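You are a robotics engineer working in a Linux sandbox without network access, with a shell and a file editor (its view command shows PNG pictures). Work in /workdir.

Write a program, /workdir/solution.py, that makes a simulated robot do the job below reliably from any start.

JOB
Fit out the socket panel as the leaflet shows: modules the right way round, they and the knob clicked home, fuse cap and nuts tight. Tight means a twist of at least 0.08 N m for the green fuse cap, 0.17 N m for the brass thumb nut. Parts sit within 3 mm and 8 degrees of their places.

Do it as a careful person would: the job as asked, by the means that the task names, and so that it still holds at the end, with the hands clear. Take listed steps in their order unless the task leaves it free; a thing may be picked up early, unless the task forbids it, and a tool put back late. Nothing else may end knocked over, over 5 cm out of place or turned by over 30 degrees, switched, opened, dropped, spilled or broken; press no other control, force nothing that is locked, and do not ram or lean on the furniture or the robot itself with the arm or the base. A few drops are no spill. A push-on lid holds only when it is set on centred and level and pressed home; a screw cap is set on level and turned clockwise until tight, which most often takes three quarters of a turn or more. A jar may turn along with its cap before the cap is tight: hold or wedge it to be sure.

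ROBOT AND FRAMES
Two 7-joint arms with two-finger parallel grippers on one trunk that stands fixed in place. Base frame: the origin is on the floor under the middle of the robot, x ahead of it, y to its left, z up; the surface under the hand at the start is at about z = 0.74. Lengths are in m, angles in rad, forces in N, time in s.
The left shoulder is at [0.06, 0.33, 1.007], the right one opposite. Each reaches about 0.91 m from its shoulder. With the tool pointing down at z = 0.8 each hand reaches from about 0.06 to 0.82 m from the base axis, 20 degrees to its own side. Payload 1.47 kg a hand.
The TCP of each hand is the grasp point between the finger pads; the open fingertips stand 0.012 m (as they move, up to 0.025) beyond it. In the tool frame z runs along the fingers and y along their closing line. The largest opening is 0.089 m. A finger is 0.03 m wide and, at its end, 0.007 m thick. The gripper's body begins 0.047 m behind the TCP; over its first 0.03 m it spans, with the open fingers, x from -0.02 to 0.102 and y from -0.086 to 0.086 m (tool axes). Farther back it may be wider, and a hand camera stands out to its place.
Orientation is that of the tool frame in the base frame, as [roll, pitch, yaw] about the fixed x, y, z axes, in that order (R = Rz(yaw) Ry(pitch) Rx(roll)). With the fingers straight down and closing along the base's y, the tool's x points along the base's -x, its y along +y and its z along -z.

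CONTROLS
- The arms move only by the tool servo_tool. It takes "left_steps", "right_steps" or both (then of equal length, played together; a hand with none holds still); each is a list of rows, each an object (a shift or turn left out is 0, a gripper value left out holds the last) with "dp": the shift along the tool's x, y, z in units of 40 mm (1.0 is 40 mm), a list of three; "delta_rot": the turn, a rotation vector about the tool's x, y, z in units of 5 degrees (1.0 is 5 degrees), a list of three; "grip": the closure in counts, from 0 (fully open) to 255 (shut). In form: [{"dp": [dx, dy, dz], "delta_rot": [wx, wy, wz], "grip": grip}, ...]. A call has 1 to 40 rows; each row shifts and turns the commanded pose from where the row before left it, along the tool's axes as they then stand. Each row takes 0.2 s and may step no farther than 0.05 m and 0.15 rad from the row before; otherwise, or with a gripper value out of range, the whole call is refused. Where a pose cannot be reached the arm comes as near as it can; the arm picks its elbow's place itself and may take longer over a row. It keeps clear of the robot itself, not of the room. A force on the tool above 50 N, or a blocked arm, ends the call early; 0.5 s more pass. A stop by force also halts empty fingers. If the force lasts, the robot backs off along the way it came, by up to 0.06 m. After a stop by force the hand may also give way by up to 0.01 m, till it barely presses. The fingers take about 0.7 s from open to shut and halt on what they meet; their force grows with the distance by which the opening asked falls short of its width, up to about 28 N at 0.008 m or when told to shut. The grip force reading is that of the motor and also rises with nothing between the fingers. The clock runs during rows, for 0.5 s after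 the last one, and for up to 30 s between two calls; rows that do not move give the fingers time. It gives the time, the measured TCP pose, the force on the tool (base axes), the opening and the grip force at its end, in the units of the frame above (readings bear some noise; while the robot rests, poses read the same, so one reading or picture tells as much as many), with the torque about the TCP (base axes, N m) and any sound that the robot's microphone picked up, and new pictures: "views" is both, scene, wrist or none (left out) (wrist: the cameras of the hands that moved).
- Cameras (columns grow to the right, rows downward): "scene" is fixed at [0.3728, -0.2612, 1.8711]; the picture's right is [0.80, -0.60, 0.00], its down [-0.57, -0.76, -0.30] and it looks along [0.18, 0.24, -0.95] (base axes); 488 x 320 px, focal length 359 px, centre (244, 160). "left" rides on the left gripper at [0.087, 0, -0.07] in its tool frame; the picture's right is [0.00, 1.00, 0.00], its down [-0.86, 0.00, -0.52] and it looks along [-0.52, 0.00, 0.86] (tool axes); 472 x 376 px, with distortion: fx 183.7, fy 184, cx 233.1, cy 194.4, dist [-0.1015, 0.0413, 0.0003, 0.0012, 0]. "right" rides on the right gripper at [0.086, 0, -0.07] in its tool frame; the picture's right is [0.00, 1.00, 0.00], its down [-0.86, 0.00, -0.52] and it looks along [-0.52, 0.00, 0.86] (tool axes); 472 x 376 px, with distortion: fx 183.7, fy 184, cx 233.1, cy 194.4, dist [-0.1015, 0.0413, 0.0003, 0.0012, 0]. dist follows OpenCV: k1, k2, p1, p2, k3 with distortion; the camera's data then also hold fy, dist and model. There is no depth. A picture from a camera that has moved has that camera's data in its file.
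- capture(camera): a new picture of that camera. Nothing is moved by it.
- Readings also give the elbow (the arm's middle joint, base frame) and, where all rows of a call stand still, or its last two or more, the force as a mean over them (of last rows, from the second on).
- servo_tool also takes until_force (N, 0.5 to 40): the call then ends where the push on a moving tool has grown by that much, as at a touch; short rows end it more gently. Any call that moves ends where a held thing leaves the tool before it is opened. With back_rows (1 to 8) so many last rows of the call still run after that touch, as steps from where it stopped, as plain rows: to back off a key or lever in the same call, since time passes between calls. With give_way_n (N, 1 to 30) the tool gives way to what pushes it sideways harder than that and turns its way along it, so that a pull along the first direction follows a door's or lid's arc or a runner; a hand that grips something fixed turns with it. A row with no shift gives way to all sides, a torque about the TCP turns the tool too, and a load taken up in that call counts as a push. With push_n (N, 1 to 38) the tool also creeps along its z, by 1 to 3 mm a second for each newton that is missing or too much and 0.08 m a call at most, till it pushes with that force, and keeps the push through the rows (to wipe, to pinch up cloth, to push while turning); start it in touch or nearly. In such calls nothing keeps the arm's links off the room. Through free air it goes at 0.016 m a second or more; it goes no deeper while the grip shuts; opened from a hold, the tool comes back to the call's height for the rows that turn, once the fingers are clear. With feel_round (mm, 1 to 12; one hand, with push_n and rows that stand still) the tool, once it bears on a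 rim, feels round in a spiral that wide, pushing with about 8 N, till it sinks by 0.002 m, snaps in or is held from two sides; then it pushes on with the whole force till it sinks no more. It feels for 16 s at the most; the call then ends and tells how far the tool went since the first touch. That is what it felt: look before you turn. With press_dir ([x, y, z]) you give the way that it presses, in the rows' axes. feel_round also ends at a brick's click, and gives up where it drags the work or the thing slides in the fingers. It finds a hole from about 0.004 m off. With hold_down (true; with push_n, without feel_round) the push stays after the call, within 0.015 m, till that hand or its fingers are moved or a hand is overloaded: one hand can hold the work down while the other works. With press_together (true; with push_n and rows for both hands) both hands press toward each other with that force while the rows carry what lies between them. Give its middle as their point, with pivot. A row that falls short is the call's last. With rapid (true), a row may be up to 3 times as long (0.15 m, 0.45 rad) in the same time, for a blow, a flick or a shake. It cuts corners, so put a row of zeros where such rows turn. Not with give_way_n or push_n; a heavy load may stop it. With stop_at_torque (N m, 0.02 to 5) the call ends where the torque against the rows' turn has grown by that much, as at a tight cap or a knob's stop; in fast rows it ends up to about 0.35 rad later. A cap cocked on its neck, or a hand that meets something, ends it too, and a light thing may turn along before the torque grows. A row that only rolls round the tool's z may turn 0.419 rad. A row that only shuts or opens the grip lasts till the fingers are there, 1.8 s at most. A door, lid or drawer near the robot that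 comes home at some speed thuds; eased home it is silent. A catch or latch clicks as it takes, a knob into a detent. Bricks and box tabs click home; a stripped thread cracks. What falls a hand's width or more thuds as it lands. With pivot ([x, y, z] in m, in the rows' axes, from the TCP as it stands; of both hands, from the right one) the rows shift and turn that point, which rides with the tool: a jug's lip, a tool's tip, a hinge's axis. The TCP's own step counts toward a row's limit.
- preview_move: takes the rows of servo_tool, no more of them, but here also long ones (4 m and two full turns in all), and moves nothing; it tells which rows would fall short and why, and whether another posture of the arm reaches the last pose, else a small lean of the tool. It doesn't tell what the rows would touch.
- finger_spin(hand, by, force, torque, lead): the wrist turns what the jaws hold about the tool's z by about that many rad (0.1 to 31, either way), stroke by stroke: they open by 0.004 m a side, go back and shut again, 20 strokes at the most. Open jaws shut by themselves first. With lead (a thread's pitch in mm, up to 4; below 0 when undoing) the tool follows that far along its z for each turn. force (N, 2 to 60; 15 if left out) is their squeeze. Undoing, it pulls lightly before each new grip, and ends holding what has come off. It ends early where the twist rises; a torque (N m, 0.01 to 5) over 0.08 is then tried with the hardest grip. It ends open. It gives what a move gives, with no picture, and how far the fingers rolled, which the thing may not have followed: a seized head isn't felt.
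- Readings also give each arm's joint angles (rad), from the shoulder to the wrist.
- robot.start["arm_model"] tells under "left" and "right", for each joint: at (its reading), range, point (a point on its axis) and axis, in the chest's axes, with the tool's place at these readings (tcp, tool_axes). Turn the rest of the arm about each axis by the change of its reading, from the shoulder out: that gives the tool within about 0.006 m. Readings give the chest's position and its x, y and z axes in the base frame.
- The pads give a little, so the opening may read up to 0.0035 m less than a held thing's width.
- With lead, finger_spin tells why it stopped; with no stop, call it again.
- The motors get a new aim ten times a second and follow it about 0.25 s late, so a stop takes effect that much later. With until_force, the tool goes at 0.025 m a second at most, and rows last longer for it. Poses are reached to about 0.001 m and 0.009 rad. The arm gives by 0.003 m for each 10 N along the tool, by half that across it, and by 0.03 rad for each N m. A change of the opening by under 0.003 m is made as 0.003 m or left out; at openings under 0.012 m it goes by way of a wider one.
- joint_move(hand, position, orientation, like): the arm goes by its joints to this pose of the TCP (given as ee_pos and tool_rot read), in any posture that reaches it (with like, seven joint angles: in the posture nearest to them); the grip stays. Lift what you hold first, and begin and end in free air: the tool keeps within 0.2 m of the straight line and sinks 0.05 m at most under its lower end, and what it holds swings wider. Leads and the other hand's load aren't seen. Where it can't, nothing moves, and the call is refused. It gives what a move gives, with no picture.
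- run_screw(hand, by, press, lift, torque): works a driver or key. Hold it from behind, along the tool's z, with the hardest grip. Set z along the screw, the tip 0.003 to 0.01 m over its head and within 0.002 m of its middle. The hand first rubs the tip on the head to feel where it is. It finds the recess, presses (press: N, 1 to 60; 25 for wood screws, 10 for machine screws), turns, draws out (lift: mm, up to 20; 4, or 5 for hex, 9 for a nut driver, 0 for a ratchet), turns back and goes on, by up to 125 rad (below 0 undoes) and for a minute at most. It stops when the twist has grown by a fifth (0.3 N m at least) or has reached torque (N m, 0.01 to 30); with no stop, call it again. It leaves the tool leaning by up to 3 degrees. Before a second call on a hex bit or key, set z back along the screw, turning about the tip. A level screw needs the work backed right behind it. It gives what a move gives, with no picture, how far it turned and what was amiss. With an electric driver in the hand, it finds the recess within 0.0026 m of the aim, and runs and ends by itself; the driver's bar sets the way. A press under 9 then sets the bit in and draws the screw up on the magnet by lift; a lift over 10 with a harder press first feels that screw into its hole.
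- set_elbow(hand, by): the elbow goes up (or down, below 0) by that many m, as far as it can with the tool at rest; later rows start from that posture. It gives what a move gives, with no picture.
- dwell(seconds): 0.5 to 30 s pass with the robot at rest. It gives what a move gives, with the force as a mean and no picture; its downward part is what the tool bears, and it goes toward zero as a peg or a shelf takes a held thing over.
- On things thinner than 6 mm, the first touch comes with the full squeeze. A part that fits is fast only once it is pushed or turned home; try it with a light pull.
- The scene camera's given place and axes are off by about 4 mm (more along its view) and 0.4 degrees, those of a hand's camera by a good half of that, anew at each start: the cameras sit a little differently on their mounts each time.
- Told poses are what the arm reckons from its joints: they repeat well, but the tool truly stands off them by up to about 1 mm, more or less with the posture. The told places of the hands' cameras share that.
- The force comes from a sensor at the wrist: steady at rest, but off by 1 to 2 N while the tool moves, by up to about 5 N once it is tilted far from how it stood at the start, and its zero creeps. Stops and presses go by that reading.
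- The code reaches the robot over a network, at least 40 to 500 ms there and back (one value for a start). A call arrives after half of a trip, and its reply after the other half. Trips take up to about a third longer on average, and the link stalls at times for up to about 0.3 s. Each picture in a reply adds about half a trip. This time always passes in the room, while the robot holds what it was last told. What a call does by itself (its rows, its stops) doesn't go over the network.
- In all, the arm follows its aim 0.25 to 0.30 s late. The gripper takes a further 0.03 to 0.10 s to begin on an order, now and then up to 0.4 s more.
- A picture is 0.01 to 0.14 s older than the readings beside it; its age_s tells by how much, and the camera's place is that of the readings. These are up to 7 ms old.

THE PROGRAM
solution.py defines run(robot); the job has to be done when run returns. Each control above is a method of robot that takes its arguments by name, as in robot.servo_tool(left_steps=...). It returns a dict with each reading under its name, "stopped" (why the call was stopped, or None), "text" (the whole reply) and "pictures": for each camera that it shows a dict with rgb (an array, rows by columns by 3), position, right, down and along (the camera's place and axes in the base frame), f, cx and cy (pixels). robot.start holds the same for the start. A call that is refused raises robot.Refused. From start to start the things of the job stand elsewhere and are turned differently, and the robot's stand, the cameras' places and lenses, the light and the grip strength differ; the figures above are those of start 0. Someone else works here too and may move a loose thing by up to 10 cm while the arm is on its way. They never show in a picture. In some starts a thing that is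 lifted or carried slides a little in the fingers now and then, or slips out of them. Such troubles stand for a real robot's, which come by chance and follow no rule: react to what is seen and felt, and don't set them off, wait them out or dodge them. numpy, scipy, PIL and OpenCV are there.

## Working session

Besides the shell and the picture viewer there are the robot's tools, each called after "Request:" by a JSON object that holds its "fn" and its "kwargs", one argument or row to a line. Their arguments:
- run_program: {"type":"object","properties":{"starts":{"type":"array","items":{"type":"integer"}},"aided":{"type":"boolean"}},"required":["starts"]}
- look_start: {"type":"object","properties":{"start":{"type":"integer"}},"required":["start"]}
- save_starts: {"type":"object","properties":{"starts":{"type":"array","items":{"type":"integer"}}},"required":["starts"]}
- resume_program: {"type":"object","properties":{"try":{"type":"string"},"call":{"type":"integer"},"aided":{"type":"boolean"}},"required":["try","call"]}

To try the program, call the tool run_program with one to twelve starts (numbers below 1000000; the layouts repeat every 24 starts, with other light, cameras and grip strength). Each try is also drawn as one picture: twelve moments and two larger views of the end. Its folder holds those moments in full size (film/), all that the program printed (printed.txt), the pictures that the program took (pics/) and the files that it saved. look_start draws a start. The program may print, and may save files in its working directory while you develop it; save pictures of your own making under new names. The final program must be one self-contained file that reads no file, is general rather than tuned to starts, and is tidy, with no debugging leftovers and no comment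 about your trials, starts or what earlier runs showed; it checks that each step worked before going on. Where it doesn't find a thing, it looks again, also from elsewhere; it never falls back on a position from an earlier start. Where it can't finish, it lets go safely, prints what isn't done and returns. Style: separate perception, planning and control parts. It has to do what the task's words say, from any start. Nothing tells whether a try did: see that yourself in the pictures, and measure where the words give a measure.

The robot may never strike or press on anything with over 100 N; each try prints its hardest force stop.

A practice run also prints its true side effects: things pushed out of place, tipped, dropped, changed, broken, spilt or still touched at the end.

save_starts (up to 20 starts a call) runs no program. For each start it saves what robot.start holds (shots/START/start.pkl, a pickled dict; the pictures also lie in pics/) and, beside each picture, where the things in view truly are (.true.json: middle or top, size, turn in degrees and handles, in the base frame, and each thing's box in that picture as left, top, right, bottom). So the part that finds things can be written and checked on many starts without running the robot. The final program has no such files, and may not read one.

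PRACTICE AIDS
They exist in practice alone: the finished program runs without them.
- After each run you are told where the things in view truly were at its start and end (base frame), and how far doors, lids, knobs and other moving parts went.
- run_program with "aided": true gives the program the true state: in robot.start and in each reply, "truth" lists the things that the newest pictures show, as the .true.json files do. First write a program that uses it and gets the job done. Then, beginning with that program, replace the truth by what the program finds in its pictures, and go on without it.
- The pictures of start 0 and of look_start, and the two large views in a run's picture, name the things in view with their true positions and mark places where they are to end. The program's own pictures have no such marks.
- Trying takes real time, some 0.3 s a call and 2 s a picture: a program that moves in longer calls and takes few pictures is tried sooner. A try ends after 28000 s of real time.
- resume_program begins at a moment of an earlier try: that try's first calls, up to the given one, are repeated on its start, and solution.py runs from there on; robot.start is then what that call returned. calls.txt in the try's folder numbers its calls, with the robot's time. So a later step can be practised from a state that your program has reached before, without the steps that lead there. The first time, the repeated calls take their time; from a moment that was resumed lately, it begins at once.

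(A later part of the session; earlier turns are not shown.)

```bash
cd /workdir && cat src/50_job.py
```

```text
# ======================================================================================================
# The job
# ======================================================================================================

PARTS = {SOCKET: 3, CHARGER: 1, TIMER: 1, WHITE_SWITCH: 4, RED_SWITCH: 1, PILOT: 1, KNOB: 1, FUSE_STAND: 1,
         CAP: 1, NARROW_PLATE: 1, WIDE_PLATE: 1, NUT: 4}

# For the left hand, in the panel's frame: the TCP's place and height, the hand's twist and its lean.
SURVEY = [(-0.12, 0.10, 0.90, 110, 0), (0.02, 0.07, 0.90, 10, 0), (0.04, 0.18, 0.90, -110, 0),
          (0.24, 0.39, 0.90, 0, 30), (0.06, 0.34, 0.90, 0, 30), (-0.12, 0.32, 0.90, 0, 15)]
AFIELD = {"left": [(-0.17, 0.55, 0.92, -15, 0), (-0.19, 0.72, 0.92, 0, 15)], "right": []}


class GivenUp(Exception):
    """A step cannot be done."""


class Job:
    def __init__(self, robot):
        self.robot = robot
        self.arms = {side: Arm(robot, side) for side in SIDES}
        self.wanted = {**PARTS, FUSE: 1}
        self.bench = None
        self.done = []
        self.random = np.random.default_rng(0)
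        self.held = None  # the part in a hand, with its grasp

    # ---- getting about

    @staticmethod
    def make_ready(arm):
        """Brings the hand over the bench's front with the elbow up, clear of the wall, and only then rolls it round."""
        ready = hand_pose(arm.side, np.array([0.42, 0.8 * SHOULDERS[arm.side][1], 1.04]), 0, 0)
        posture = arm.chain.posture(ready)
        unrolled = np.r_[posture[:6], arm.joints[6]]
        arm.swing(arm.chain.follow(unrolled)[0], unrolled)
        arm.swing(ready, posture)

    def travel(self, arm, goal, room, opening=None, load=None):
        """Brings the arm to the goal, with the other one parked. load holds the points of a held part."""
        for other in self.arms.values():
            if other is not arm:
                self.park(other, room)
        self.route(arm, goal, room, opening, load)

    @staticmethod
    def route(arm, goal, room, opening=None, load=None):
        plan = plan_route if load is None else plan_carry
        route = plan(arm.chain, arm.joints, arm.pose, goal, room, opening or arm.opening, load)
        if route is None:
            raise Mishap(f"there is no clear way for the {arm.side} arm")
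        rise, swings = route
        if rise:
            arm.rise(rise)
        if opening and abs(opening - arm.opening) > 2 * MM:
            arm.set_opening(opening)
        for pose, joints in swings:
            arm.swing(pose, joints)
        if arm.aim.p[2] > goal.p[2]:
            arm.move(goal, rest=1)
        arm.trim(goal, 4 * MM, 3 * DEG, 1)

    def park(self, arm, room):
        if not arm.parked:
            self.route(arm, Pose(hand_turn(0, 0), PARKING[arm.side]), room)
            arm.parked = True

    # ---- looking

    def look_round(self, arm, stops, wander=0.0):
        """Views of this arm's half of the bench from those stops that are clear, or from up to wander beside them."""
        room, views = Room(self.bench), []
        mirror = 1 if arm.side == "left" else -1
        for far, left, z, twisted, lean in stops:
            place = np.r_[self.bench.panel((far, mirror * (left - wander * self.random.random()), 0))[:2], z]
            pose = hand_pose(arm.side, place, mirror * twisted * DEG, lean * DEG)
            lift = max(room.headroom(pose, FULL_OPENING), 0)
            if lift < 0.05:
                try:
                    self.travel(arm, pose.shifted(lift * EZ), room, FULL_OPENING)
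                except Mishap as mishap:
                    print(f"Looking from where the hand is: {mishap}.")
                views.append(arm.look())
        return views

    def survey(self):
        """Finds the panel, calibrates the hand cameras on it, and finds the parts."""
        views = [View(self.robot.start["pictures"]["scene"])] + [arm.start_view for arm in self.arms.values()]
        for arm in self.arms.values():
            self.make_ready(arm)
        panel = find_panel(views) or find_panel(views + [arm.look() for arm in self.arms.values()])
        if panel is None:
            raise GivenUp("the panel was not found")
        self.bench, views, panels = Bench(panel), [], []
        for arm in self.arms.values():
            own = self.look_round(arm, SURVEY)
            arm.mount, panel = calibrate(own, self.bench.panel)
            views += own + self.look_round(arm, AFIELD[arm.side])
            panels.append(np.r_[panel.p, heading(panel.R[:, 0])])
        self.bench = Bench(level_pose(*np.mean(panels, axis=0)))
        self.bench.find_parts(PARTS, views, self.bench.panel.p, 1.5)
        self.bench.find_surroundings(views)

    def look_at(self, point, direction, distance, part=None):
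        """A view of the point, or of the part there; no two of them are taken from quite the same direction."""
        room, direction = Room(self.bench), unit(unit(direction) + self.random.normal(0, 0.1, 3))
        side, pose = plan_look(point, direction, distance, self.arms["left"].camera, room, self.bench.heights(part))
        self.travel(self.arms[side], pose, room, FULL_OPENING)
        return self.arms[side].look()

    def look_closely(self, point, spread, distance):
        """Three views of the point from all round, each about spread off the vertical."""
        return [self.look_at(point, EZ + spread * side, distance) for side in circle(2000, 0, count=3)]

    def find_in(self, kind, views, near, radius, least):
        """Looks for parts of the kind about the point near, on the bench and then on other things."""
        if kind is FUSE and self.bench.sees_fuse_in_stand(views):
            return True
        if self.bench.find_parts({kind: self.wanted[kind]}, views, near, radius, least):
            return True
        guesses = [] if kind in PLATES else self.bench.perches(kind, views, near)[:3]
        return any(self.bench.find_perched(guess, self.look_closely(guess.centre, 0.55, 0.19)) for guess in guesses)

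    def search(self, kind, near=None, least=GOOD_MATCH):
        """Looks for parts of the kind: first around the point near, then all over the bench."""
        if near is not None:
            near = np.r_[near[:2], TABLE_Z]
            if self.find_in(kind, self.look_closely(near, 0.35, 0.27), near, 0.25, least):
                return
        views = [view for arm in self.arms.values() for view in self.look_round(arm, SURVEY + AFIELD[arm.side], 0.08)]
        self.find_in(kind, views, self.bench.panel.p if near is None else near, 1.5, least)

    def lose(self, part):
        """Forgets a part that is not where it was thought to be, and looks for it."""
        self.bench.loose.remove(part)
        self.search(part.kind, part.centre)

    def miss(self, part):
        """Looks for a part that a close view does not show where it was thought to be."""
        self.bench.misses.append((part.kind, part.centre))
        self.lose(part)
        raise Mishap(f"the {part.kind.name} is not where it was")

    def inspect(self, part):
        """Looks at the part from one side after another until its way round is known."""
        for _ in range(8):
            if part.sure:
                return
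            face = part.pose.R[:, 2]
            if part.kind.marks and face[2] < -0.5:
                break
            if part.kind.round and abs(face[2]) > 0.5:
                direction = EZ + 0.7 * unit(SHOULDERS["left"] - part.centre)
            else:
                direction = EZ if part.kind is PILOT else 1.2 * EZ + face
            if not find_again(part, self.bench.view_of(part, self.look_at(part.centre, direction, 0.16, part))):
                self.miss(part)
            orient(part)

    # ---- taking and putting down

    def confirm(self, part, view):
        """Checks in a view from close by that the part still lies where and as it was planned."""
        before, view = part.pose, self.bench.view_of(part, view)
        if not find_again(part, view, self.bench.shapes(part)):
            self.miss(part)
        if np.linalg.norm(part.pose.p - before.p) > 7 * MM:
            part.views, part.sure = [view], part.kind in PLATES
            raise Mishap(f"the {part.kind.name} has been moved")
        evidence = collar_evidence if part.kind.collar else face_evidence
        if (part.kind.collar or part.kind.marks and part.upright) and evidence(part.kind, part.pose, [view]) < 0:
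            part.views = [view]
            orient(part)
            if np.linalg.norm(turn_vector(before.R.T @ part.pose.R)) > 30 * DEG:
                raise Mishap(f"the {part.kind.name} lies another way round")

    def approach(self, part, grasp, room):
        """Brings the open fingers round the part; gives the pose that they were aimed at."""
        arm = self.arms[grasp.side]
        self.travel(arm, (part.pose * grasp.hold).shifted(HOVER * EZ), room, grasp.opening)
        if not part.perched:
            self.confirm(part.stand or part, arm.look())
        if part.stand:
            part.pose.p = part.stand.pose(FUSE_IN_STAND.p)
        goal = part.pose * grasp.hold
        above = goal.shifted((part.corners[:, 2].max() + 6 * MM - goal(finger_points(grasp.opening))[:, 2].min()) * EZ)
        arm.move(above, rest=1)
        arm.trim(above)
        thin = np.ptp(part.corners[:, 2]) < 7 * MM  # then the fingertips have to stand on the bench
        if arm.feel_down(goal.shifted(-2 * MM * thin * EZ), 5, 2 * MM if thin else 4 * MM):
            if arm.pose.p[2] - goal.p[2] > (6 if part.perched else 3) * MM:
                raise Mishap(f"the fingers met something on their way to the {part.kind.name}")
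            if not thin:
                arm.rise(MM)
        return goal

    def pick(self, part, grasp, room):
        """Takes the part and lifts it."""
        arm = self.arms[grasp.side]
        goal = self.approach(part, grasp, room)
        arm.set_opening(0)
        if part.stand:
            part.stand, self.bench.fuse_in_stand = None, False
            self.bench.loose.append(part)
        if arm.opening < 0.5 * part.kind.size.min() if grasp.askew else abs(arm.opening - grasp.width) > 4 * MM:
            arm.set_opening(max(grasp.opening, arm.opening + 4 * MM))
            arm.rise()
            self.lose(part)
            raise Mishap(f"the fingers did not close on the {part.kind.name} as planned")
        stood_off = goal.R.T @ (arm.pose.p - goal.p) * (1, 0, 1)  # the pads centre the part between them
        grasp.hold, grasp.width = grasp.hold * Pose(p=stood_off), arm.opening
        if part.kind in PLATES and arm.opening < 0.02 and abs(grasp.hold.R[1, 1]) < 0.5:  # held by its faces
            face, pad = part.pose.R[:, 2], goal.R[:, 1]
            grasp.hold = part.pose.turned(turn_onto(face, pad * np.sign(pad @ face)), part.centre).inverse() * goal
        if part.perched and arm.feel_down(arm.aim.shifted(0.02 * EZ), 7):
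            arm.set_opening(max(grasp.opening, arm.opening + 4 * MM))
            raise Mishap(f"what was taken for the {part.kind.name} does not come away")
        self.held = part, grasp
        arm.rise(0.03)

    def carry(self, part, grasp, end, height, room):
        """Brings the held part to this height over its end pose and looks how it is held; gives the view."""
        arm = self.arms[grasp.side]
        self.travel(arm, end.shifted(height * EZ) * grasp.hold, room, load=grasp.hold.inverse()(part.kind.skin))
        if arm.opening < 0.5 * grasp.width:
            raise Mishap(f"the {part.kind.name} has slipped out")
        view = arm.look()
        part.pose = find_held(part.kind, arm.pose * grasp.hold.inverse(), view)
        grasp.hold = part.pose.inverse() * arm.pose
        return view

    def let_go(self, grasp, gap, aside=0.0):
        arm = self.arms[grasp.side]
        arm.set_opening(max(grasp.width, arm.opening) + 2 * gap)
        self.held = None
        arm.move(arm.aim.shifted(HOVER * EZ + aside), step=0.02)

    def set_down(self, part, grasp, end, room):
        """Puts the held part on the bench. A plate that is held on edge is tipped onto its back."""
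        arm, unsure = self.arms[grasp.side], (20 if grasp.askew else 6) * MM
        self.carry(part, grasp, end, 0.03, room)
        goal, floor = end * grasp.hold, end(part.kind.shape.corners)[:, 2].min()
        if not arm.feel_down(goal.shifted(8 * MM * EZ), 5):
            arm.feel_down(goal.shifted(-unsure * EZ), 3, 2 * MM)
        if arm.pose.p[2] - goal.p[2] > unsure + 6 * MM:
            raise Mishap(f"something lies where the {part.kind.name} was to be put down")
        part.pose = resting(part.kind, end.R, (arm.pose * grasp.hold.inverse())(part.kind.body.centre), floor)
        part.views, part.sure = [], part.sure and not grasp.askew
        on_edge = part.kind in PLATES and abs(end.R[2, 2]) < 0.5
        self.let_go(grasp, 6 * MM, -0.06 * on_edge * end.R[:, 2] * (1, 1, 0))
        if grasp.askew:
            self.lose(part)

    def put_aside(self, part, grasp, failed):
        """Puts the held part on the bench wherever there is room, and looks how it has come to lie."""
        room, grasp.askew = Room(self.bench, part, failed), True
        places = plan_setting_down(part.kind, grasp, lean_to_camera(self.arms[grasp.side].pose), room, 12)
        if not places:
            raise GivenUp(f"there is no place to put down the {part.kind.name}")
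        failed.append(places[0][1] * grasp.hold)
        self.set_down(part, grasp, places[0][1], room)
        failed.pop()

    # ---- fitting

    def offer(self, part, grasp, seat, end, room):
        """Lowers the held part onto its seat until it bears; gives the tool's pose for the part fully home."""
        arm, entry = self.arms[grasp.side], (seat.rim - seat.foot) * MM
        in_panel = self.bench.panel.inverse() * end
        view = self.carry(part, grasp, end, entry + 0.016, room)
        view = view.behind([(part.kind.shape, part.pose)])
        panel = self.bench.locate_panel(view, seat.pose.p, 0.3 if part.kind in PLATES else 0.11)
        home = panel * in_panel * grasp.hold
        above = home.shifted((entry + 4 * MM) * EZ)
        arm.move(above, step=0.01, rest=1)
        if part.kind in PLATES:
            arm.trim(above, 0.4 * MM, 0.15 * DEG, 4)
        else:
            arm.trim(above)
        for either in self.arms.values():
            either.heard = ""
        arm.feel_down(home.shifted(-4 * MM * EZ), 4, 2 * MM)
        return home

    def insert(self, part, grasp, seat, end, room):
        """Brings the held part into the mouth of its seat; gives the pose that the part has when it is home."""
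        arm = self.arms[grasp.side]
        for _ in range(3):
            home = self.offer(part, grasp, seat, end, room)
            if arm.pose.p[2] - home.p[2] > seat.entered * MM or seat.kind is NUT:
                arm.feel_in(10, 4)
            if arm.pose.p[2] - home.p[2] < seat.entered * MM:
                return home * grasp.hold.inverse()
            arm.rise(0.02)
        raise Mishap(f"{seat} did not go in")

    def feel_top(self, part, seat):
        """Feels with the shut fingertips how far the part stands proud; one just short of its click is pressed."""
        room = Room(self.bench)
        side, pose = plan_touch(part.pose(part.kind.shape.high * EZ), room)
        arm = self.arms[side]
        self.travel(arm, pose.shifted(0.03 * EZ), room, MM)
        touched = arm.feel_down(pose.shifted(-8 * MM * EZ), 3, 3 * MM)
        if touched and seat.fastening == "click" and arm.pose.p[2] - pose.p[2] < 6 * MM:
            arm.press(38, 2.6)
            arm.ease_off()
        proud = max(arm.pose.p[2] - pose.p[2], 0)
        arm.rise()
        if not touched:
            self.lose(part)
            raise Mishap(f"{seat} is not in its place")
        part.pose = part.pose.shifted(proud * EZ)
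        return proud

    def has_snapped(self):
        return any("snap" in arm.heard for arm in self.arms.values())

    def click_home(self, part, grasp, seat):
        """Presses the held part until it is heard to snap in, at last from above; if it never does, takes it out."""
        arm = self.arms[grasp.side]
        start = arm.pose.p
        for force in (20, 38, 38):
            arm.press(force, 2.6)
            astray = np.linalg.norm((arm.pose.p - start)[:2]) > 3.6 * MM or abs(arm.opening - grasp.width) > 3 * MM
            if astray or self.has_snapped():
                break
        arm.ease_off()
        if astray and not self.has_snapped():
            raise Mishap(f"{seat} has missed its place")
        self.let_go(grasp, 3.5 * MM)
        if not self.has_snapped():
            self.feel_top(part, seat)
        if not self.has_snapped():
            room = Room(self.bench, part)
            self.pick(part, plan_seating(part, seat, room).grasp, room)
            raise Mishap(f"{seat} did not click home")

    def stroke(self, part, grasp, seat, turned, angle, step, torque):
        """Turns a part on its thread by half a turn; gives how far it went and whether the twist has risen to torque.

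        The stroke begins and ends with the fingers across the panel, where they have room to open.
        """
        arm, lead = self.arms[grasp.side], seat.pitch * MM / (2 * np.pi)
        height = part.kind.grip_height * MM + fingertip(grasp.width) + max(2 * np.pi * seat.turns - turned, 0) * lead
        start = Pose(hand_turn(heading(self.bench.panel.R[:, 0]) + angle / 2, 0), part.pose.p + height * EZ)
        if not arm.reach_round(start, grasp.width + 6.5 * MM, 9 * MM):
            return 0.0, False
        rolled, risen = arm.wring(angle, angle * lead, step, torque)
        if arm.opening < 0.5 * grasp.width:
            raise Mishap(f"{seat} is gone")
        return rolled, risen

    def screw_home(self, part, grasp, seat):
        """Turns the held part down until it twice stands its torque; if that comes too soon or never, takes it off."""
        arm, full = self.arms[grasp.side], 2 * np.pi * seat.turns
        turned, stood = 0.0, 0
        for _ in range(2 * seat.turns + 8):
            step = 0.4 if turned < full - 4 else 0.12
            margin = 1.5 if turned < full + 4 else 1.2  # weak fingers slip before they reach the first
            rolled, risen = self.stroke(part, grasp, seat, turned, np.pi, step, margin * seat.torque)
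            turned, stood = turned + rolled, stood + 1 if risen else 0
            if stood == 2:
                break
        if stood == 2 and turned > 0.85 * full:
            return self.let_go(grasp, 3 * MM)
        for left in np.arange(min(turned, full), -2 * np.pi, -np.pi):
            self.stroke(part, grasp, seat, left, -np.pi, 0.4, 1.0)
        if arm.go(arm.aim.shifted(0.012 * EZ), step=3 * MM, until_force=6):
            raise Mishap(f"{seat} did not screw down")
        self.let_go(grasp, 3 * MM)
        raise GivenUp(f"{seat} is stuck on its thread")

    def fit(self, part, grasp, seat, end, room):
        """Brings the held part home in its seat and lets go of it."""
        part.pose = self.insert(part, grasp, seat, end, room)
        if seat.fastening == "thread":
            self.screw_home(part, grasp, seat)
        elif seat.fastening == "click":
            self.click_home(part, grasp, seat)
        else:
            self.let_go(grasp, 3.5 * MM)
            if part.kind is FUSE and self.feel_top(part, seat) > 2 * MM:
                raise Mishap(f"{seat} is not fully down")

    # ---- the steps of the leaflet

    def next_part(self, seat):
        """The loose part for the seat; the fuse is given as it stands in its stand."""
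        def sought():
            return FUSE_STAND if seat.kind is FUSE and self.bench.fuse_in_stand else seat.kind

        for least in np.linspace(GOOD_MATCH, FAIR_MATCH + 0.02, 4):
            if not self.bench.of_kind(sought()):
                self.search(sought(), least=least)
        if not self.bench.of_kind(sought()):
            raise GivenUp(f"the {seat.kind.name} was not found")
        in_front = np.array([self.bench.panel.p[0] - 0.16, 0, TABLE_Z])
        part = min(self.bench.of_kind(sought()), key=lambda p: np.linalg.norm(p.centre - in_front) - p.perched)
        return Part(FUSE, part.pose * FUSE_IN_STAND, sure=True, stand=part) if part.kind is FUSE_STAND else part

    def recover(self, failed):
        """Lifts the hands clear; puts down a part that is still held, and looks for one that has fallen."""
        for arm in self.arms.values():
            if not arm.parked:
                arm.aim = arm.pose
                arm.rise(0.03)
        for part in [part for part in self.bench.loose if part.perched and not self.held]:
            self.lose(part)
        if self.held:
            part, grasp = self.held
            arm = self.arms[grasp.side]
            part.pose = arm.pose * grasp.hold.inverse()
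            if arm.opening > 0.5 * grasp.width:
                return self.put_aside(part, grasp, failed)
            self.held = None
            self.lose(part)

    def advance(self, seat, failed):
        """Makes the next move with a part for the seat; tells whether the part is now fitted.

        The pose that the hand is on its way to is kept in failed until it has done its work there.
        """
        part = self.next_part(seat)
        self.inspect(part)
        room = Room(self.bench, part.stand or part, failed)
        move = plan_move(part, seat, room)
        if move is None:
            raise GivenUp(f"the {part.kind.name} is out of reach")
        failed.append(part.pose * move.grasp.hold)
        self.pick(part, move.grasp, room)
        failed.pop()
        if move.end is None:
            self.put_aside(part, move.grasp, failed)
            return False
        failed.append(move.end * move.grasp.hold)
        if move.seats:
            self.fit(part, move.grasp, seat, move.end, room)
            self.bench.loose.remove(part)
        else:
            self.set_down(part, move.grasp, move.end, room)
        failed.pop()
        return move.seats

    def fill(self, seat):
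        """Does one step of the leaflet."""
        troubled, failed = False, []
        for _ in range(24):
            try:
                if troubled:
                    self.recover(failed)
                troubled = False
                if self.advance(seat, failed):
                    self.bench.fitted.append((seat.kind, seat.pose))
                    self.wanted[seat.kind] -= 1
                    self.done.append(seat)
                    return
            except Mishap as mishap:
                print(f"Trying again: {mishap}.")
                troubled = True
        raise GivenUp(f"{seat} could not be fitted")

    def release(self):
        """Lowers a part that is still held until it bears, and lets go of it."""
        if self.held:
            grasp = self.held[1]
            arm = self.arms[grasp.side]
            arm.aim = arm.pose
            arm.feel_down(arm.pose.shifted((TABLE_Z - arm.pose.p[2]) * EZ), 3)
            self.let_go(grasp, 6 * MM)

    def finish(self):
        """Leaves both hands empty and clear of the work."""
        steps = [self.release] + [lambda arm=arm: self.park(arm, Room(self.bench)) for arm in self.arms.values()]
        for step in steps if self.bench else ():
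            try:
                step()
            except Mishap as mishap:
                print(f"While clearing away: {mishap}.")


def run(robot):
    job = Job(robot)
    try:
        job.survey()
        for seat in LEAFLET:
            job.fill(seat)
    except (GivenUp, Mishap, robot.Refused) as reason:
        print(f"Stopping: {reason}.")
    job.finish()
    left = [seat.kind.name for seat in LEAFLET if seat not in job.done]
    print("Not fitted: " + ", ".join(left) + "." if left else "The panel is fitted out.")
```

```bash
cd /workdir && cat src/30_plan.py
```

```text
# ======================================================================================================
# Planning
# ======================================================================================================

SIDES = ("left", "right")
SHOULDERS = {"left": np.array([0.06, 0.33, 1.007]), "right": np.array([0.06, -0.33, 1.007])}
PARKING = {"left": np.array([0.33, 0.33, 1.0]), "right": np.array([0.33, -0.33, 1.0])}
RELAY_COST = 1.0  # the cost of putting a part down and taking it up again; all costs are in this unit
HOVER = 0.045


def hand_turn(yaw, lean):
    """The tool's axes with its camera on the side yaw and the fingers leaning by lean toward that side."""
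    cy, sy, cl, sl = np.cos(yaw), np.sin(yaw), np.cos(lean), np.sin(lean)
    return np.array([[cy * cl, sy, cy * sl], [sy * cl, -cy, sy * sl], [sl, 0, -cl]])


def yaw_of(pose):
    return heading(pose.R[:, 1]) + np.pi / 2


def lean_of(pose):
    return angle_between(pose.R[:, 2], -EZ)


def lean_to_camera(pose):
    return float(np.arcsin(np.clip(pose.R[2, 0], -1, 1)))


def azimuth(side, point):
    return heading(point - SHOULDERS[side])


def twist(side, pose):
    """About how far the last joint stands from the middle of its range."""
    return wrap(yaw_of(pose) - azimuth(side, pose.p))


def hand_pose(side, place, twisted, lean):
    return Pose(hand_turn(azimuth(side, place) + twisted, lean), place)


def strain(side, pose):
    """Near 0 for a pose that the arm takes with ease, over 1 for one at its limits."""
    wrist = pose.p - 0.247 * pose.R[:, 2]
    offset = wrist - SHOULDERS[side]
    along = offset @ pose.R[:, 2]
    across = np.sqrt(max(offset @ offset - along ** 2, 0))
    stretch, twisted = np.hypot(along, across - 0.076), abs(twist(side, pose))
    lean = lean_of(pose)
    from_other_hand = np.linalg.norm(wrist - PARKING[side] * (1, -1, 1))
    beyond = max(stretch - 0.627, 0.5 * (0.29 - across), 0.3 * (0.25 - offset[0]), 0.5 * (0.29 - from_other_hand),
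                 0.1 * (twisted - 160 * DEG + 0.5 * lean), 0.1 * (lean - 14 * DEG - twisted) * (lean > 55 * DEG), 0)
    return (beyond / 0.012) ** 2 + 0.1 * (twisted / np.pi) ** 2 + 0.05 * (stretch / 0.63) ** 6 + max(0.4 - across, 0)


class Room:
    """The heights that a hand has to keep above while it deals with one part, and the poses that have failed."""

    def __init__(self, bench, without=None, failed=()):
        self.failed = list(failed)
        known, clutter = bench.heights(without), bench.clutter.copy()
        for part in bench.loose:
            cv2.fillConvexPoly(clutter, MAP.outline(part.centre + (part.corners - part.centre) * 1.8), TABLE_Z, shift=4)
        self.panel, self.rack = bench.panel, bench.rack
        self.tight = self._widened(np.maximum(known, clutter), 2 * MM)
        self.roomy = self._widened(self.tight, 6 * MM)
        self.wide = self._widened(self.roomy, 6 * MM)
        self._plates = [part for part in bench.loose if part.kind in PLATES]
        self._space = None

    @staticmethod
    def _widened(heights, by):
        size = 2 * round(by / MAP.cell) + 1
        return cv2.dilate(heights, cv2.getStructuringElement(cv2.MORPH_ELLIPSE, (size, size)))

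    @staticmethod
    def depth(heights, points):
        """How far the points reach under the heights; below 0 where they are clear."""
        return float((heights[MAP.index(points)] - points[:, 2]).max())

    def effort(self, side, pose):
        """The strain of coming down to the pose, and more where a pose like it has failed."""
        failures = sum(np.linalg.norm(other.p - pose.p) < 0.03
                       and np.linalg.norm(turn_vector(other.R.T @ pose.R)) < 20 * DEG for other in self.failed)
        return max(strain(side, pose), strain(side, pose.shifted(HOVER * EZ))) + 0.6 * failures

    def crowding(self, pose, opening, load=None):
        """Near 0 where the hand and the points of its load are well clear, over 1 where they would touch."""
        fingers, body = pose(finger_points(opening)), pose(HAND_BODY)
        touching = max(self.depth(self.tight, fingers), self.depth(self.roomy, body) + 2 * MM)
        if load is not None:
            touching = max(touching, self.depth(self.tight, pose(load)) - 1.5 * MM)
        near = max(self.depth(self.roomy, fingers), self.depth(self.wide, body) + 10 * MM)
        return 2 * np.sqrt(max(touching, 0) / MM) + 0.3 * np.clip(near / (5 * MM), 0, 1)

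    def headroom(self, pose, opening, load=None):
        """How much higher the hand has to be to travel safely."""
        points = np.vstack([finger_points(opening), HAND_BODY] + ([] if load is None else [load]))
        points = pose(points)
        return max(self.depth(self.roomy, points), TABLE_Z + 0.026 - points[:, 2].min()) + 0.018

    def space(self, points):
        """How far the bench is bare around the points."""
        if self._space is None:
            self._space = ndimage.distance_transform_edt(self.tight < TABLE_Z + MM) * MAP.cell
        return self._space[MAP.index(points)]

    def free_spots(self):
        """Places on the bench in front of the panel that both arms reach, with their costs, best first."""
        spots = [np.array([self.panel.p[0] - back, y, TABLE_Z])
                 for back in (0.13, 0.16, 0.19, 0.22) for y in np.arange(-0.16, 0.161, 0.04)]
        costs = [(max(0.075 - self.space(spot), 0) / 0.03) ** 2
                 + np.linalg.norm(spot - (self.panel.p[0] - 0.16, 0, TABLE_Z)) for spot in spots]
        return sorted(zip(costs, spots), key=lambda entry: entry[0])

    def peril(self, points):
        """How bad it would be to drop a small part at the points: 0 on the bare bench, most by the loose plates."""
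        peril = np.clip(1.5 - self.space(points) / 0.03, 0, 1)
        for plate in self._plates:
            peril += 3 * (np.abs(plate.pose.inverse()(points)) < plate.kind.size / 2 + 0.045)[..., :2].all(axis=-1)
        return peril


class Chain:
    """The joints of an arm, as the robot describes them at its start."""

    def __init__(self, start, side, tool):
        model = start["arm_model"][side]
        chest = Pose(np.transpose(start["chest axes"]), start["chest position"])
        self.side, self.tool = side, tool
        self.points, self.axes = chest(model["point"]), unit(model["axis"]) @ chest.R.T
        self.zero = np.array(model["at"])
        self.low, self.high = np.transpose(model["range"]) + [[0.12], [-0.12]]
        self.low[5] = -35 * DEG  # bent back any farther, the hand comes near the forearm

    def follow(self, joints):
        """The tool's pose at these joint angles, and its rates of shift and turn with each of them."""
        link, points, axes = Pose(), [], []
        for point, axis, angle in zip(self.points, self.axes, joints - self.zero):
            points.append(link(point))
            axes.append(link.R @ axis)
            link = link * Pose().turned(turn(angle * axis), point)
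        tool = link * self.tool
        return tool, np.hstack([np.cross(axes, tool.p - np.array(points)), axes]).T

    def settle(self, pose, joints, wanted, weights, weight_of_axes=100):
        """The joint angles for the pose that lie nearest to the wanted ones, and how badly they do."""
        scale = np.repeat([300, weight_of_axes], 3)

        def misfit(q):
            tool = self.follow(q)[0]
            return np.r_[scale * np.r_[tool.p - pose.p, turn_vector(tool.R @ pose.R.T)], weights * (q - wanted)]

        found = least_squares(misfit, np.clip(joints, self.low, self.high), bounds=(self.low, self.high),
                              jac=lambda q: np.vstack([scale[:, None] * self.follow(q)[1], np.diag(weights)]),
                              ftol=1e-4, max_nfev=60)
        return found.x, found.cost

    def nearest_posture(self, pose, joints, loosely=False):
        """The joint angles for the pose that lie nearest to these; if loosely, the tool's axes may give a little."""
        return self.settle(pose, joints, joints, np.full(7, 0.3), 1 if loosely else 100)[0]

    def posture(self, pose, near=None):
        """The joint angles for the pose with the elbow straight up and the wrist's joints far from their ends."""
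        sense = -self.axes[0, 2]
        guess = np.array([-sense * azimuth(self.side, pose.p), 0.5, 0, 1.8, 0, 1, sense * twist(self.side, pose)])
        guesses = [guess + bend * np.eye(7)[4] for bend in (0, -1.2, 1.2)] if near is None else [near]
        weights = np.array([0.01, 0.01, 1, 0.01, 0.35, 0.01, 0.12])
        return min((self.settle(pose, q, np.zeros(7), weights) for q in guesses), key=lambda found: found[1])[0]


def shortfall(chain, first, last, room, opening, load):
    """How much higher a swing from the first posture to the last would have to be."""
    change = np.abs(last - first)
    steps = np.linspace(first, last, int(change.max() / (6 * DEG) + change[:4].max() / (3 * DEG)) + 2)
    return max(0.0, *(room.headroom(chain.follow(q)[0], opening, load) for q in steps))


def plan_route(chain, joints, start, goal, room, opening, load=None):
    """A way from start to goal, or None: how far to rise first, and the poses and postures to swing through then.

    The last of these poses lies straight over the goal.
    """
    heights = np.array([0, 0.012, 0.025, 0.04, 0.06, 0.09, 0.13])
    final = chain.posture(goal)
    firsts = [chain.nearest_posture(start.shifted(h * EZ), joints) for h in heights]
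    lasts = [chain.posture(goal.shifted(h * EZ), final) for h in heights]
    best = np.inf, None
    for i, j in sorted(np.ndindex(len(heights), len(heights)), key=lambda ij: heights[list(ij)].sum()):
        if heights[i] + heights[j] >= best[0]:
            break
        cost = heights[i] + heights[j] + 50 * shortfall(chain, firsts[i], lasts[j], room, opening, load)
        if cost < best[0]:
            best = cost, (heights[i], [(goal.shifted(heights[j] * EZ), lasts[j])])
    in_the_open = Pose(hand_turn(0, 0), (0.47, 0.5 * SHOULDERS[chain.side][1], 1.0))
    drawn_back = [end.shifted((in_the_open.p - end.p) / 2) for end in (goal, start)]
    for middle in [in_the_open] + [pose for pose in drawn_back if strain(chain.side, pose) < 1]:
        if best[0] <= 0.3:
            break
        over = chain.posture(middle)
        cost = 0.3 + 50 * sum(shortfall(chain, end, over, room, opening, load) for end in (firsts[-2], lasts[-2]))
        if cost < best[0]:
            best = cost, (heights[-2], [(middle, over), (goal.shifted(heights[-2] * EZ), lasts[-2])])
    return best[1] if best[0] < 1 else None


def plan_track(side, start, goal, room, opening):
    """The corners of the track between the tool's poses on which a small part is least in peril."""
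    def passable(place):
        gone, left = (np.linalg.norm(place - pose.p) for pose in (start, goal))
        pose = hand_pose(side, place, np.interp(gone, (0, gone + left), twists), max(lean_to_camera(start), 0))
        return strain(side, pose) < 0.6 and room.headroom(pose, opening) < 0.05

    twists = twist(side, start), twist(side, goal)
    places = filter(passable, Grid(0.04, (0.36, -0.7)).at_height(TABLE_Z + 0.08).reshape(-1, 3))
    places = np.array([start.p, goal.p, *places]) * (1, 1, 0)
    lengths = np.linalg.norm(places - places[:, None], axis=2) + MM
    costs, (a, b) = 30 * lengths, np.nonzero(lengths < 0.095)
    costs[a, b] = lengths[a, b] * (1 + 6 * room.peril(np.linspace(places[a], places[b], 7)).mean(axis=0))
    onward, track = dijkstra(costs, indices=1, return_predecessors=True)[1], [0]
    while track[-1] != 1:
        track.append(onward[track[-1]])
    return places[track]


def stages(chain, first, last, track):
    """Yields poses and postures, a short way apart, between two postures at the ends of the track."""
    covered = np.r_[0, np.linalg.norm(np.diff(track, axis=0)[:, :2], axis=1).cumsum()]
    turning = np.abs(last - first)[4:] / np.array([25, 25, 60]) / DEG
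    for share in np.linspace(0, 1, int(max(covered[-1] / 0.08, *turning)) + 2)[1:-1]:
        place = np.r_[[np.interp(share * covered[-1], covered, values) for values in np.transpose(track)[:2]], TABLE_Z]
        posture = first + share * (last - first)
        swung = chain.follow(posture)[0]
        yield Pose(turn((azimuth(chain.side, place) - azimuth(chain.side, swung.p)) * EZ) @ swung.R, place), posture


def plan_carry(chain, joints, start, goal, room, opening, load):
    """Like plan_route, for a hand with a load: a low way in short stages, which the arm takes gently.

    A load that is to be tipped is tipped only where it has arrived.
    """
    side, small = chain.side, np.ptp(load, axis=0).max() < 0.1
    tipped = abs(lean_to_camera(goal) - lean_to_camera(start)) > 45 * DEG
    arrival = hand_pose(side, goal.p, twist(side, goal), 0) if tipped else goal
    track = plan_track(side, start, arrival, room, opening) if small else [start.p, goal.p]
    there, final = chain.posture(arrival), chain.posture(goal)
    tipping = [(arrival, there), *stages(chain, there, final, [goal.p])] if tipped else []
    poses, postures = zip((start, joints), *stages(chain, joints, there, track), *tipping, (goal, final))
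    on_the_way = [0 < k < len(poses) - 1 for k in range(len(poses))]
    lifts = [max(room.headroom(pose, opening, load) + MM, 0) for pose in poses]
    for _ in range(4):
        poses = [pose.shifted(lift * EZ) for pose, lift in zip(poses, lifts)]
        if any(pose.p[2] > TABLE_Z + 0.2 for pose in poses):
            break
        postures = list(map(chain.nearest_posture, poses, postures, on_the_way))
        poses[1:-1] = [chain.follow(posture)[0] for posture in postures[1:-1]]
        missing = [shortfall(chain, a, b, room, opening, load) for a, b in zip(postures, postures[1:])]
        if max(missing) < 2 * MM:
            return poses[0].p[2] - start.p[2], list(zip(poses, postures))[1:]
        lifts = np.maximum([0] + missing, missing + [0])
    return plan_route(chain, joints, start, goal, room, opening, load)


def plan_look(point, direction, distance, camera, room, heights):
    """An arm and a pose from which its camera sees the point over the heights, about from the direction."""
    options = []
    for yaw in np.arange(24) * 15 * DEG:
        for lean in np.array([-15, 0, 15, 30, 45, 60]) * DEG:
            R = hand_turn(yaw, lean)
            for aim in (-0.35, 0, 0.2):
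                sight = R @ camera.R @ unit((0, aim, 1))
                hidden = room.depth(heights, point - 5 * MM * EZ - np.outer(np.arange(0.01, 0.09, 0.004), sight))
                miss = 3 * angle_between(-sight, direction) ** 2 + 0.2 * abs(aim) + np.clip(hidden / 0.01, 0, 1.5)
                for farther in (1, 1.25, 1.6) if miss < 4 else ():
                    pose = Pose(R, point - sight * distance * farther - R @ camera.p)
                    options += [(miss + farther + strain(side, pose), side, pose) for side in SIDES]
    best = np.inf, None, None
    for cost, side, pose in sorted(options, key=lambda option: option[0]):
        if cost >= best[0]:
            break
        cost += 100 * max(room.headroom(pose, FULL_OPENING), 0)
        if cost < best[0]:
            best = cost, side, pose
    return best[1:]


def plan_touch(point, room):
    """An arm and a pose in which its shut fingertips stand on the point."""
    poses = [Pose(hand_turn(yaw, 0), point + fingertip(0) * EZ) for yaw in np.arange(24) * 15 * DEG]
    return min(((side, pose) for side in SIDES for pose in poses),
               key=lambda option: room.effort(*option) + room.crowding(option[1].shifted(5 * MM * EZ), 0))


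@dataclass(eq=False)
class Grasp:
    """A way to take a part; hold is the tool's pose in the part's frame."""
    side: str
    hold: Pose
    width: float
    opening: float
    cost: float
    askew: bool = False


@dataclass(eq=False)
class Move:
    """A grasp and the pose that the part is to be brought to: in its seat, on the bench, or None for anywhere."""
    grasp: Grasp
    end: Pose
    cost: float
    seats: bool


def pinch(middle, yaw, lean, low, contact, width):
    """The tool's pose with the pads on a part at the height contact and their lowest corner at low."""
    R, slope, depth = hand_turn(yaw, lean), max(np.tan(abs(lean)), 1e-6), contact - low
    cover = min(depth / slope, 30 * MM / np.cos(lean) - depth * slope) - depth * slope
    way = 1 if lean >= 0 else -1
    corner = np.r_[middle[:2] - way * cover / 2 * np.array([np.cos(yaw), np.sin(yaw)]), low]
    return Pose(R, corner - R @ (-way * 15 * MM, 0, fingertip(width)))


def pinches(part, leans, grip_height, slides, askew):
    """Yields tool poses on the part, each with the width between the pads, a cost and whether it is askew."""
    kind, corners = part.kind, part.pose(part.kind.body.corners)
    foot, top = corners[:, 2].min(), corners[:, 2].max()
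    low = foot + grip_height if grip_height else max(foot + (0.1 if kind is FUSE else 1.5) * MM, top - 20 * MM)
    on_its_side = kind.round and abs(part.pose.R[2, 2]) < 0.5
    contact = part.centre[2] if on_its_side else low + 0.65 * (top - low)
    base = heading(part.pose.R[:, 2] if abs(part.pose.R[2, 2]) < 0.5 else part.pose.R[:, 0])
    for step in range(24):
        yaw, off = base + step * 15 * DEG, min(step % 6, -step % 6) if on_its_side or not kind.round else 0
        ahead, across = hand_turn(yaw, 0).T[:2]
        span = (part.corners - part.centre) @ across
        width = np.ptp(span)
        awkward = width > (2 * kind.size[0] if kind is FUSE else min(np.ptp(corners @ across), kind.size.max()) + MM)
        if (askew or not off) and width < 0.07:
            for lean in leans:
                for slide in slides:
                    middle = part.centre + slide * ahead + (span.min() + width / 2) * across
                    cost = 0.6 * lean ** 2 + 10 * abs(slide) + 0.3 * awkward + (0.5 + 0.15 * off if off else 0)
                    yield pinch(middle, yaw, lean, low, contact, width), width, cost, bool(off)


def rib_pinches(plate):
    """Tool poses on the rib between the two middle windows of the wide plate."""
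    for yaw in heading(plate.pose.R[:, 0]) + np.array([0, np.pi]):
        for lean in np.array([0, 10, 20, 30]) * DEG:
            pose = pinch(plate.centre, yaw, lean, plate.pose.p[2] + MM, plate.centre[2] + 2 * MM, 13 * MM)
            yield pose, 13 * MM, 0.6 * lean ** 2, False


def rate_grasps(part, candidates, room):
    """The candidates as grasps of either arm, best first."""
    grasps, back = [], part.pose.inverse()
    for pose, width, cost, askew in candidates:
        efforts = {side: room.effort(side, pose) for side in SIDES}
        if min(efforts.values()) > 4:
            continue
        closed = room.crowding(pose, width)
        crowding, opening = min((max(closed, room.crowding(pose, width + 2 * gap)) + extra, width + 2 * gap)
                                for gap, extra in ((7 * MM, 0), (4.5 * MM, 0.1), (2.5 * MM, 0.35)))
        grasps += [Grasp(side, back * pose, width, opening, cost + crowding + efforts[side], askew) for side in SIDES]
    return sorted(grasps, key=lambda grasp: grasp.cost)


def plan_seating(part, seat, room):
    """The best move that takes the part straight to its seat, or None."""
    kind, target = part.kind, room.panel * seat.pose
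    if part.upright:
        leans = {FUSE: (0, 10, 20, 30, 40), NARROW_PLATE: (0, 8, 15), WIDE_PLATE: (0, 8, 15)}.get(kind, (0,))
        slides = (0, -12, 12) if kind in PLATES else (0,) if kind.round else (0, -5, 5)
        candidates = pinches(part, np.array(leans) * DEG, kind.grip_height * MM,
                             np.array(slides) * MM, False)
    elif kind is FUSE:
        candidates = pinches(part, np.array([60, 66, 72]) * DEG, 0, [-11 * MM], False)
    else:
        return None
    ends = [target * level_pose(0, 0, 0, yaw) for yaw in np.arange(24 if kind.round else 1) * 15 * DEG]
    best = None
    for grasp in rate_grasps(part, candidates, room):
        if best and grasp.cost >= best.cost:
            break
        for end in ends:
            pose = end * grasp.hold
            cost = grasp.cost + room.effort(grasp.side, pose)
            if lean_of(pose) < 70 * DEG and (best is None or cost < best.cost):
                cost += room.crowding(pose, grasp.width + 6 * MM)
                if best is None or cost < best.cost:
                    best = Move(grasp, end, cost, True)
    return best


def plan_setting_down(kind, grasp, lean, room, count):
    """Costs and poses, best first, in which the hand can set its part down while it leans by lean."""
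    load, options, spots = grasp.hold.inverse()(kind.skin), [], room.free_spots()[:count]
    if kind in PLATES and room.rack and not grasp.askew:
        behind_panel = room.panel.inverse()(room.rack.p)[0]
        spots.append((-0.3, room.rack((max(0.135 - behind_panel, -4 * MM), 0, RACK.high[2]))))
    for spot_cost, spot in spots:
        for yaw in heading(room.panel.R[:, 0]) + np.arange(24) * 15 * DEG:
            R = hand_turn(yaw, lean) @ grasp.hold.R.T
            if kind in PLATES and R[:, 1] @ room.panel.R[:, 1] < 0.985:
                continue
            end = resting(kind, R, spot, spot[2])
            pose = end * grasp.hold
            cost = spot_cost + room.effort(grasp.side, pose)
            if cost < 3:
                options.append((cost + room.crowding(pose, grasp.width + 10 * MM, load), end))
    return sorted(options, key=lambda option: option[0])


def fetching_grasps(part, room):
    """The grasps for moving the part as it lies; one that lies close by something is taken by the pads' edges."""
    def rated(leans, slides, grip_height=0.0):
        candidates = pinches(part, np.array(leans) * DEG, grip_height, np.array(slides) * MM, part.kind not in PLATES)
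        return rate_grasps(part, candidates, room)

    if part.kind is WIDE_PLATE:
        return rate_grasps(part, rib_pinches(part), room)
    if part.kind is NARROW_PLATE:
        return rated((15, 25, 35), (0, -20, 20), MM)
    grasps = rated(range(0, 51, 10), (0, -5, 5))
    if grasps and grasps[0].cost > 0.8:
        grasps += rated((0, 15, 30), (-8, 8, -11, 11, -13.5, 13.5))
    return sorted(grasps, key=lambda grasp: grasp.cost)


def standing_up_grasps(part, room):
    """The grasps in which a quarter turn about the closing line, camera upward, brings the part's top nearer to up.

    A nut is too low for leaning pads; it is tipped as far as the hand can go, and topples the rest of the way.
    """
    def suits(pose, width):
        top, camera_side = part.pose.R[:, 2], turn(yaw_of(pose) * EZ)[:, 0]
        over_bench = (pose(finger_points(width)) @ camera_side).min() - (part.corners @ camera_side).min()
        return over_bench > 2.5 * MM and max(top @ camera_side, -top[2]) > 0.85

    leans = np.array([-5] if part.kind is NUT else [-25, -18]) * DEG
    candidates = pinches(part, leans, 1.5 * MM, np.arange(0, 14, 2.6) * MM, False)
    return rate_grasps(part, [(pose, width, cost, part.kind is NUT) for pose, width, cost, _ in candidates
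                              if suits(pose, width)], room)


def plan_rescue(part, room):
    """The move that takes a perched part as well as it can be got at, or None."""
    kind, height = part.kind, np.ptp(part.corners[:, 2])
    candidates = [(*rib[:3], True) for rib in rib_pinches(part)] if kind is WIDE_PLATE and part.upright else []
    for share in (0, 0.3, 0.5, 0.7):
        candidates += [(pose, width + 3 * MM, cost + share, True) for pose, width, cost, _ in pinches(
            part, np.array([0, 15, 30]) * DEG, share * height, np.array([0, -6, 6]) * MM, kind not in PLATES)]
    return next((Move(grasp, None, grasp.cost, False) for grasp in rate_grasps(part, candidates, room)), None)


def cost_to_go(part, seat, room):
    """About what it will cost to bring the part to its seat."""
    move = plan_seating(part, seat, room)
    costs = [move.cost if move else np.inf]
    if not part.upright and part.kind is not FUSE:
        relays = 2 if part.pose.R[2, 2] < -0.85 else 1
        costs += [relays * RELAY_COST + grasp.cost for grasp in standing_up_grasps(part, room)[:1]]
    return min(costs + [6.0])


def plan_move(part, seat, room):
    """The next move for the part: to its seat, or to the bench in front of the panel on the way there."""
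    if part.perched:
        return plan_rescue(part, room)
    best = plan_seating(part, seat, room)
    if best and (best.cost < RELAY_COST or (part.kind is FUSE and part.upright)):
        return best
    kind = part.kind
    ways = [(grasp, 0) for grasp in fetching_grasps(part, room)[:3]]
    if not part.upright and kind is not FUSE:
        ways = [(grasp, np.pi / 2) for grasp in standing_up_grasps(part, room)[:3]] + ways
    at_present = cost_to_go(part, seat, room)
    for grasp, tip in ways:
        lean = min(lean_to_camera(part.pose * grasp.hold) + tip, 72 * DEG)
        least = grasp.cost + RELAY_COST + (0 if tip or part.upright or kind is FUSE else RELAY_COST)
        for cost, end in plan_setting_down(kind, grasp, lean, room, 12 if tip or kind in PLATES else 5)[:20]:
            if best and least + cost > best.cost - 0.45:
                break
            afterwards = cost_to_go(Part(kind, end), seat, room)
            cost += grasp.cost + RELAY_COST + afterwards
            if (tip or afterwards < at_present - 0.2) and (best is None or cost < best.cost):
                best = Move(grasp, end, cost, False)
    return best
```

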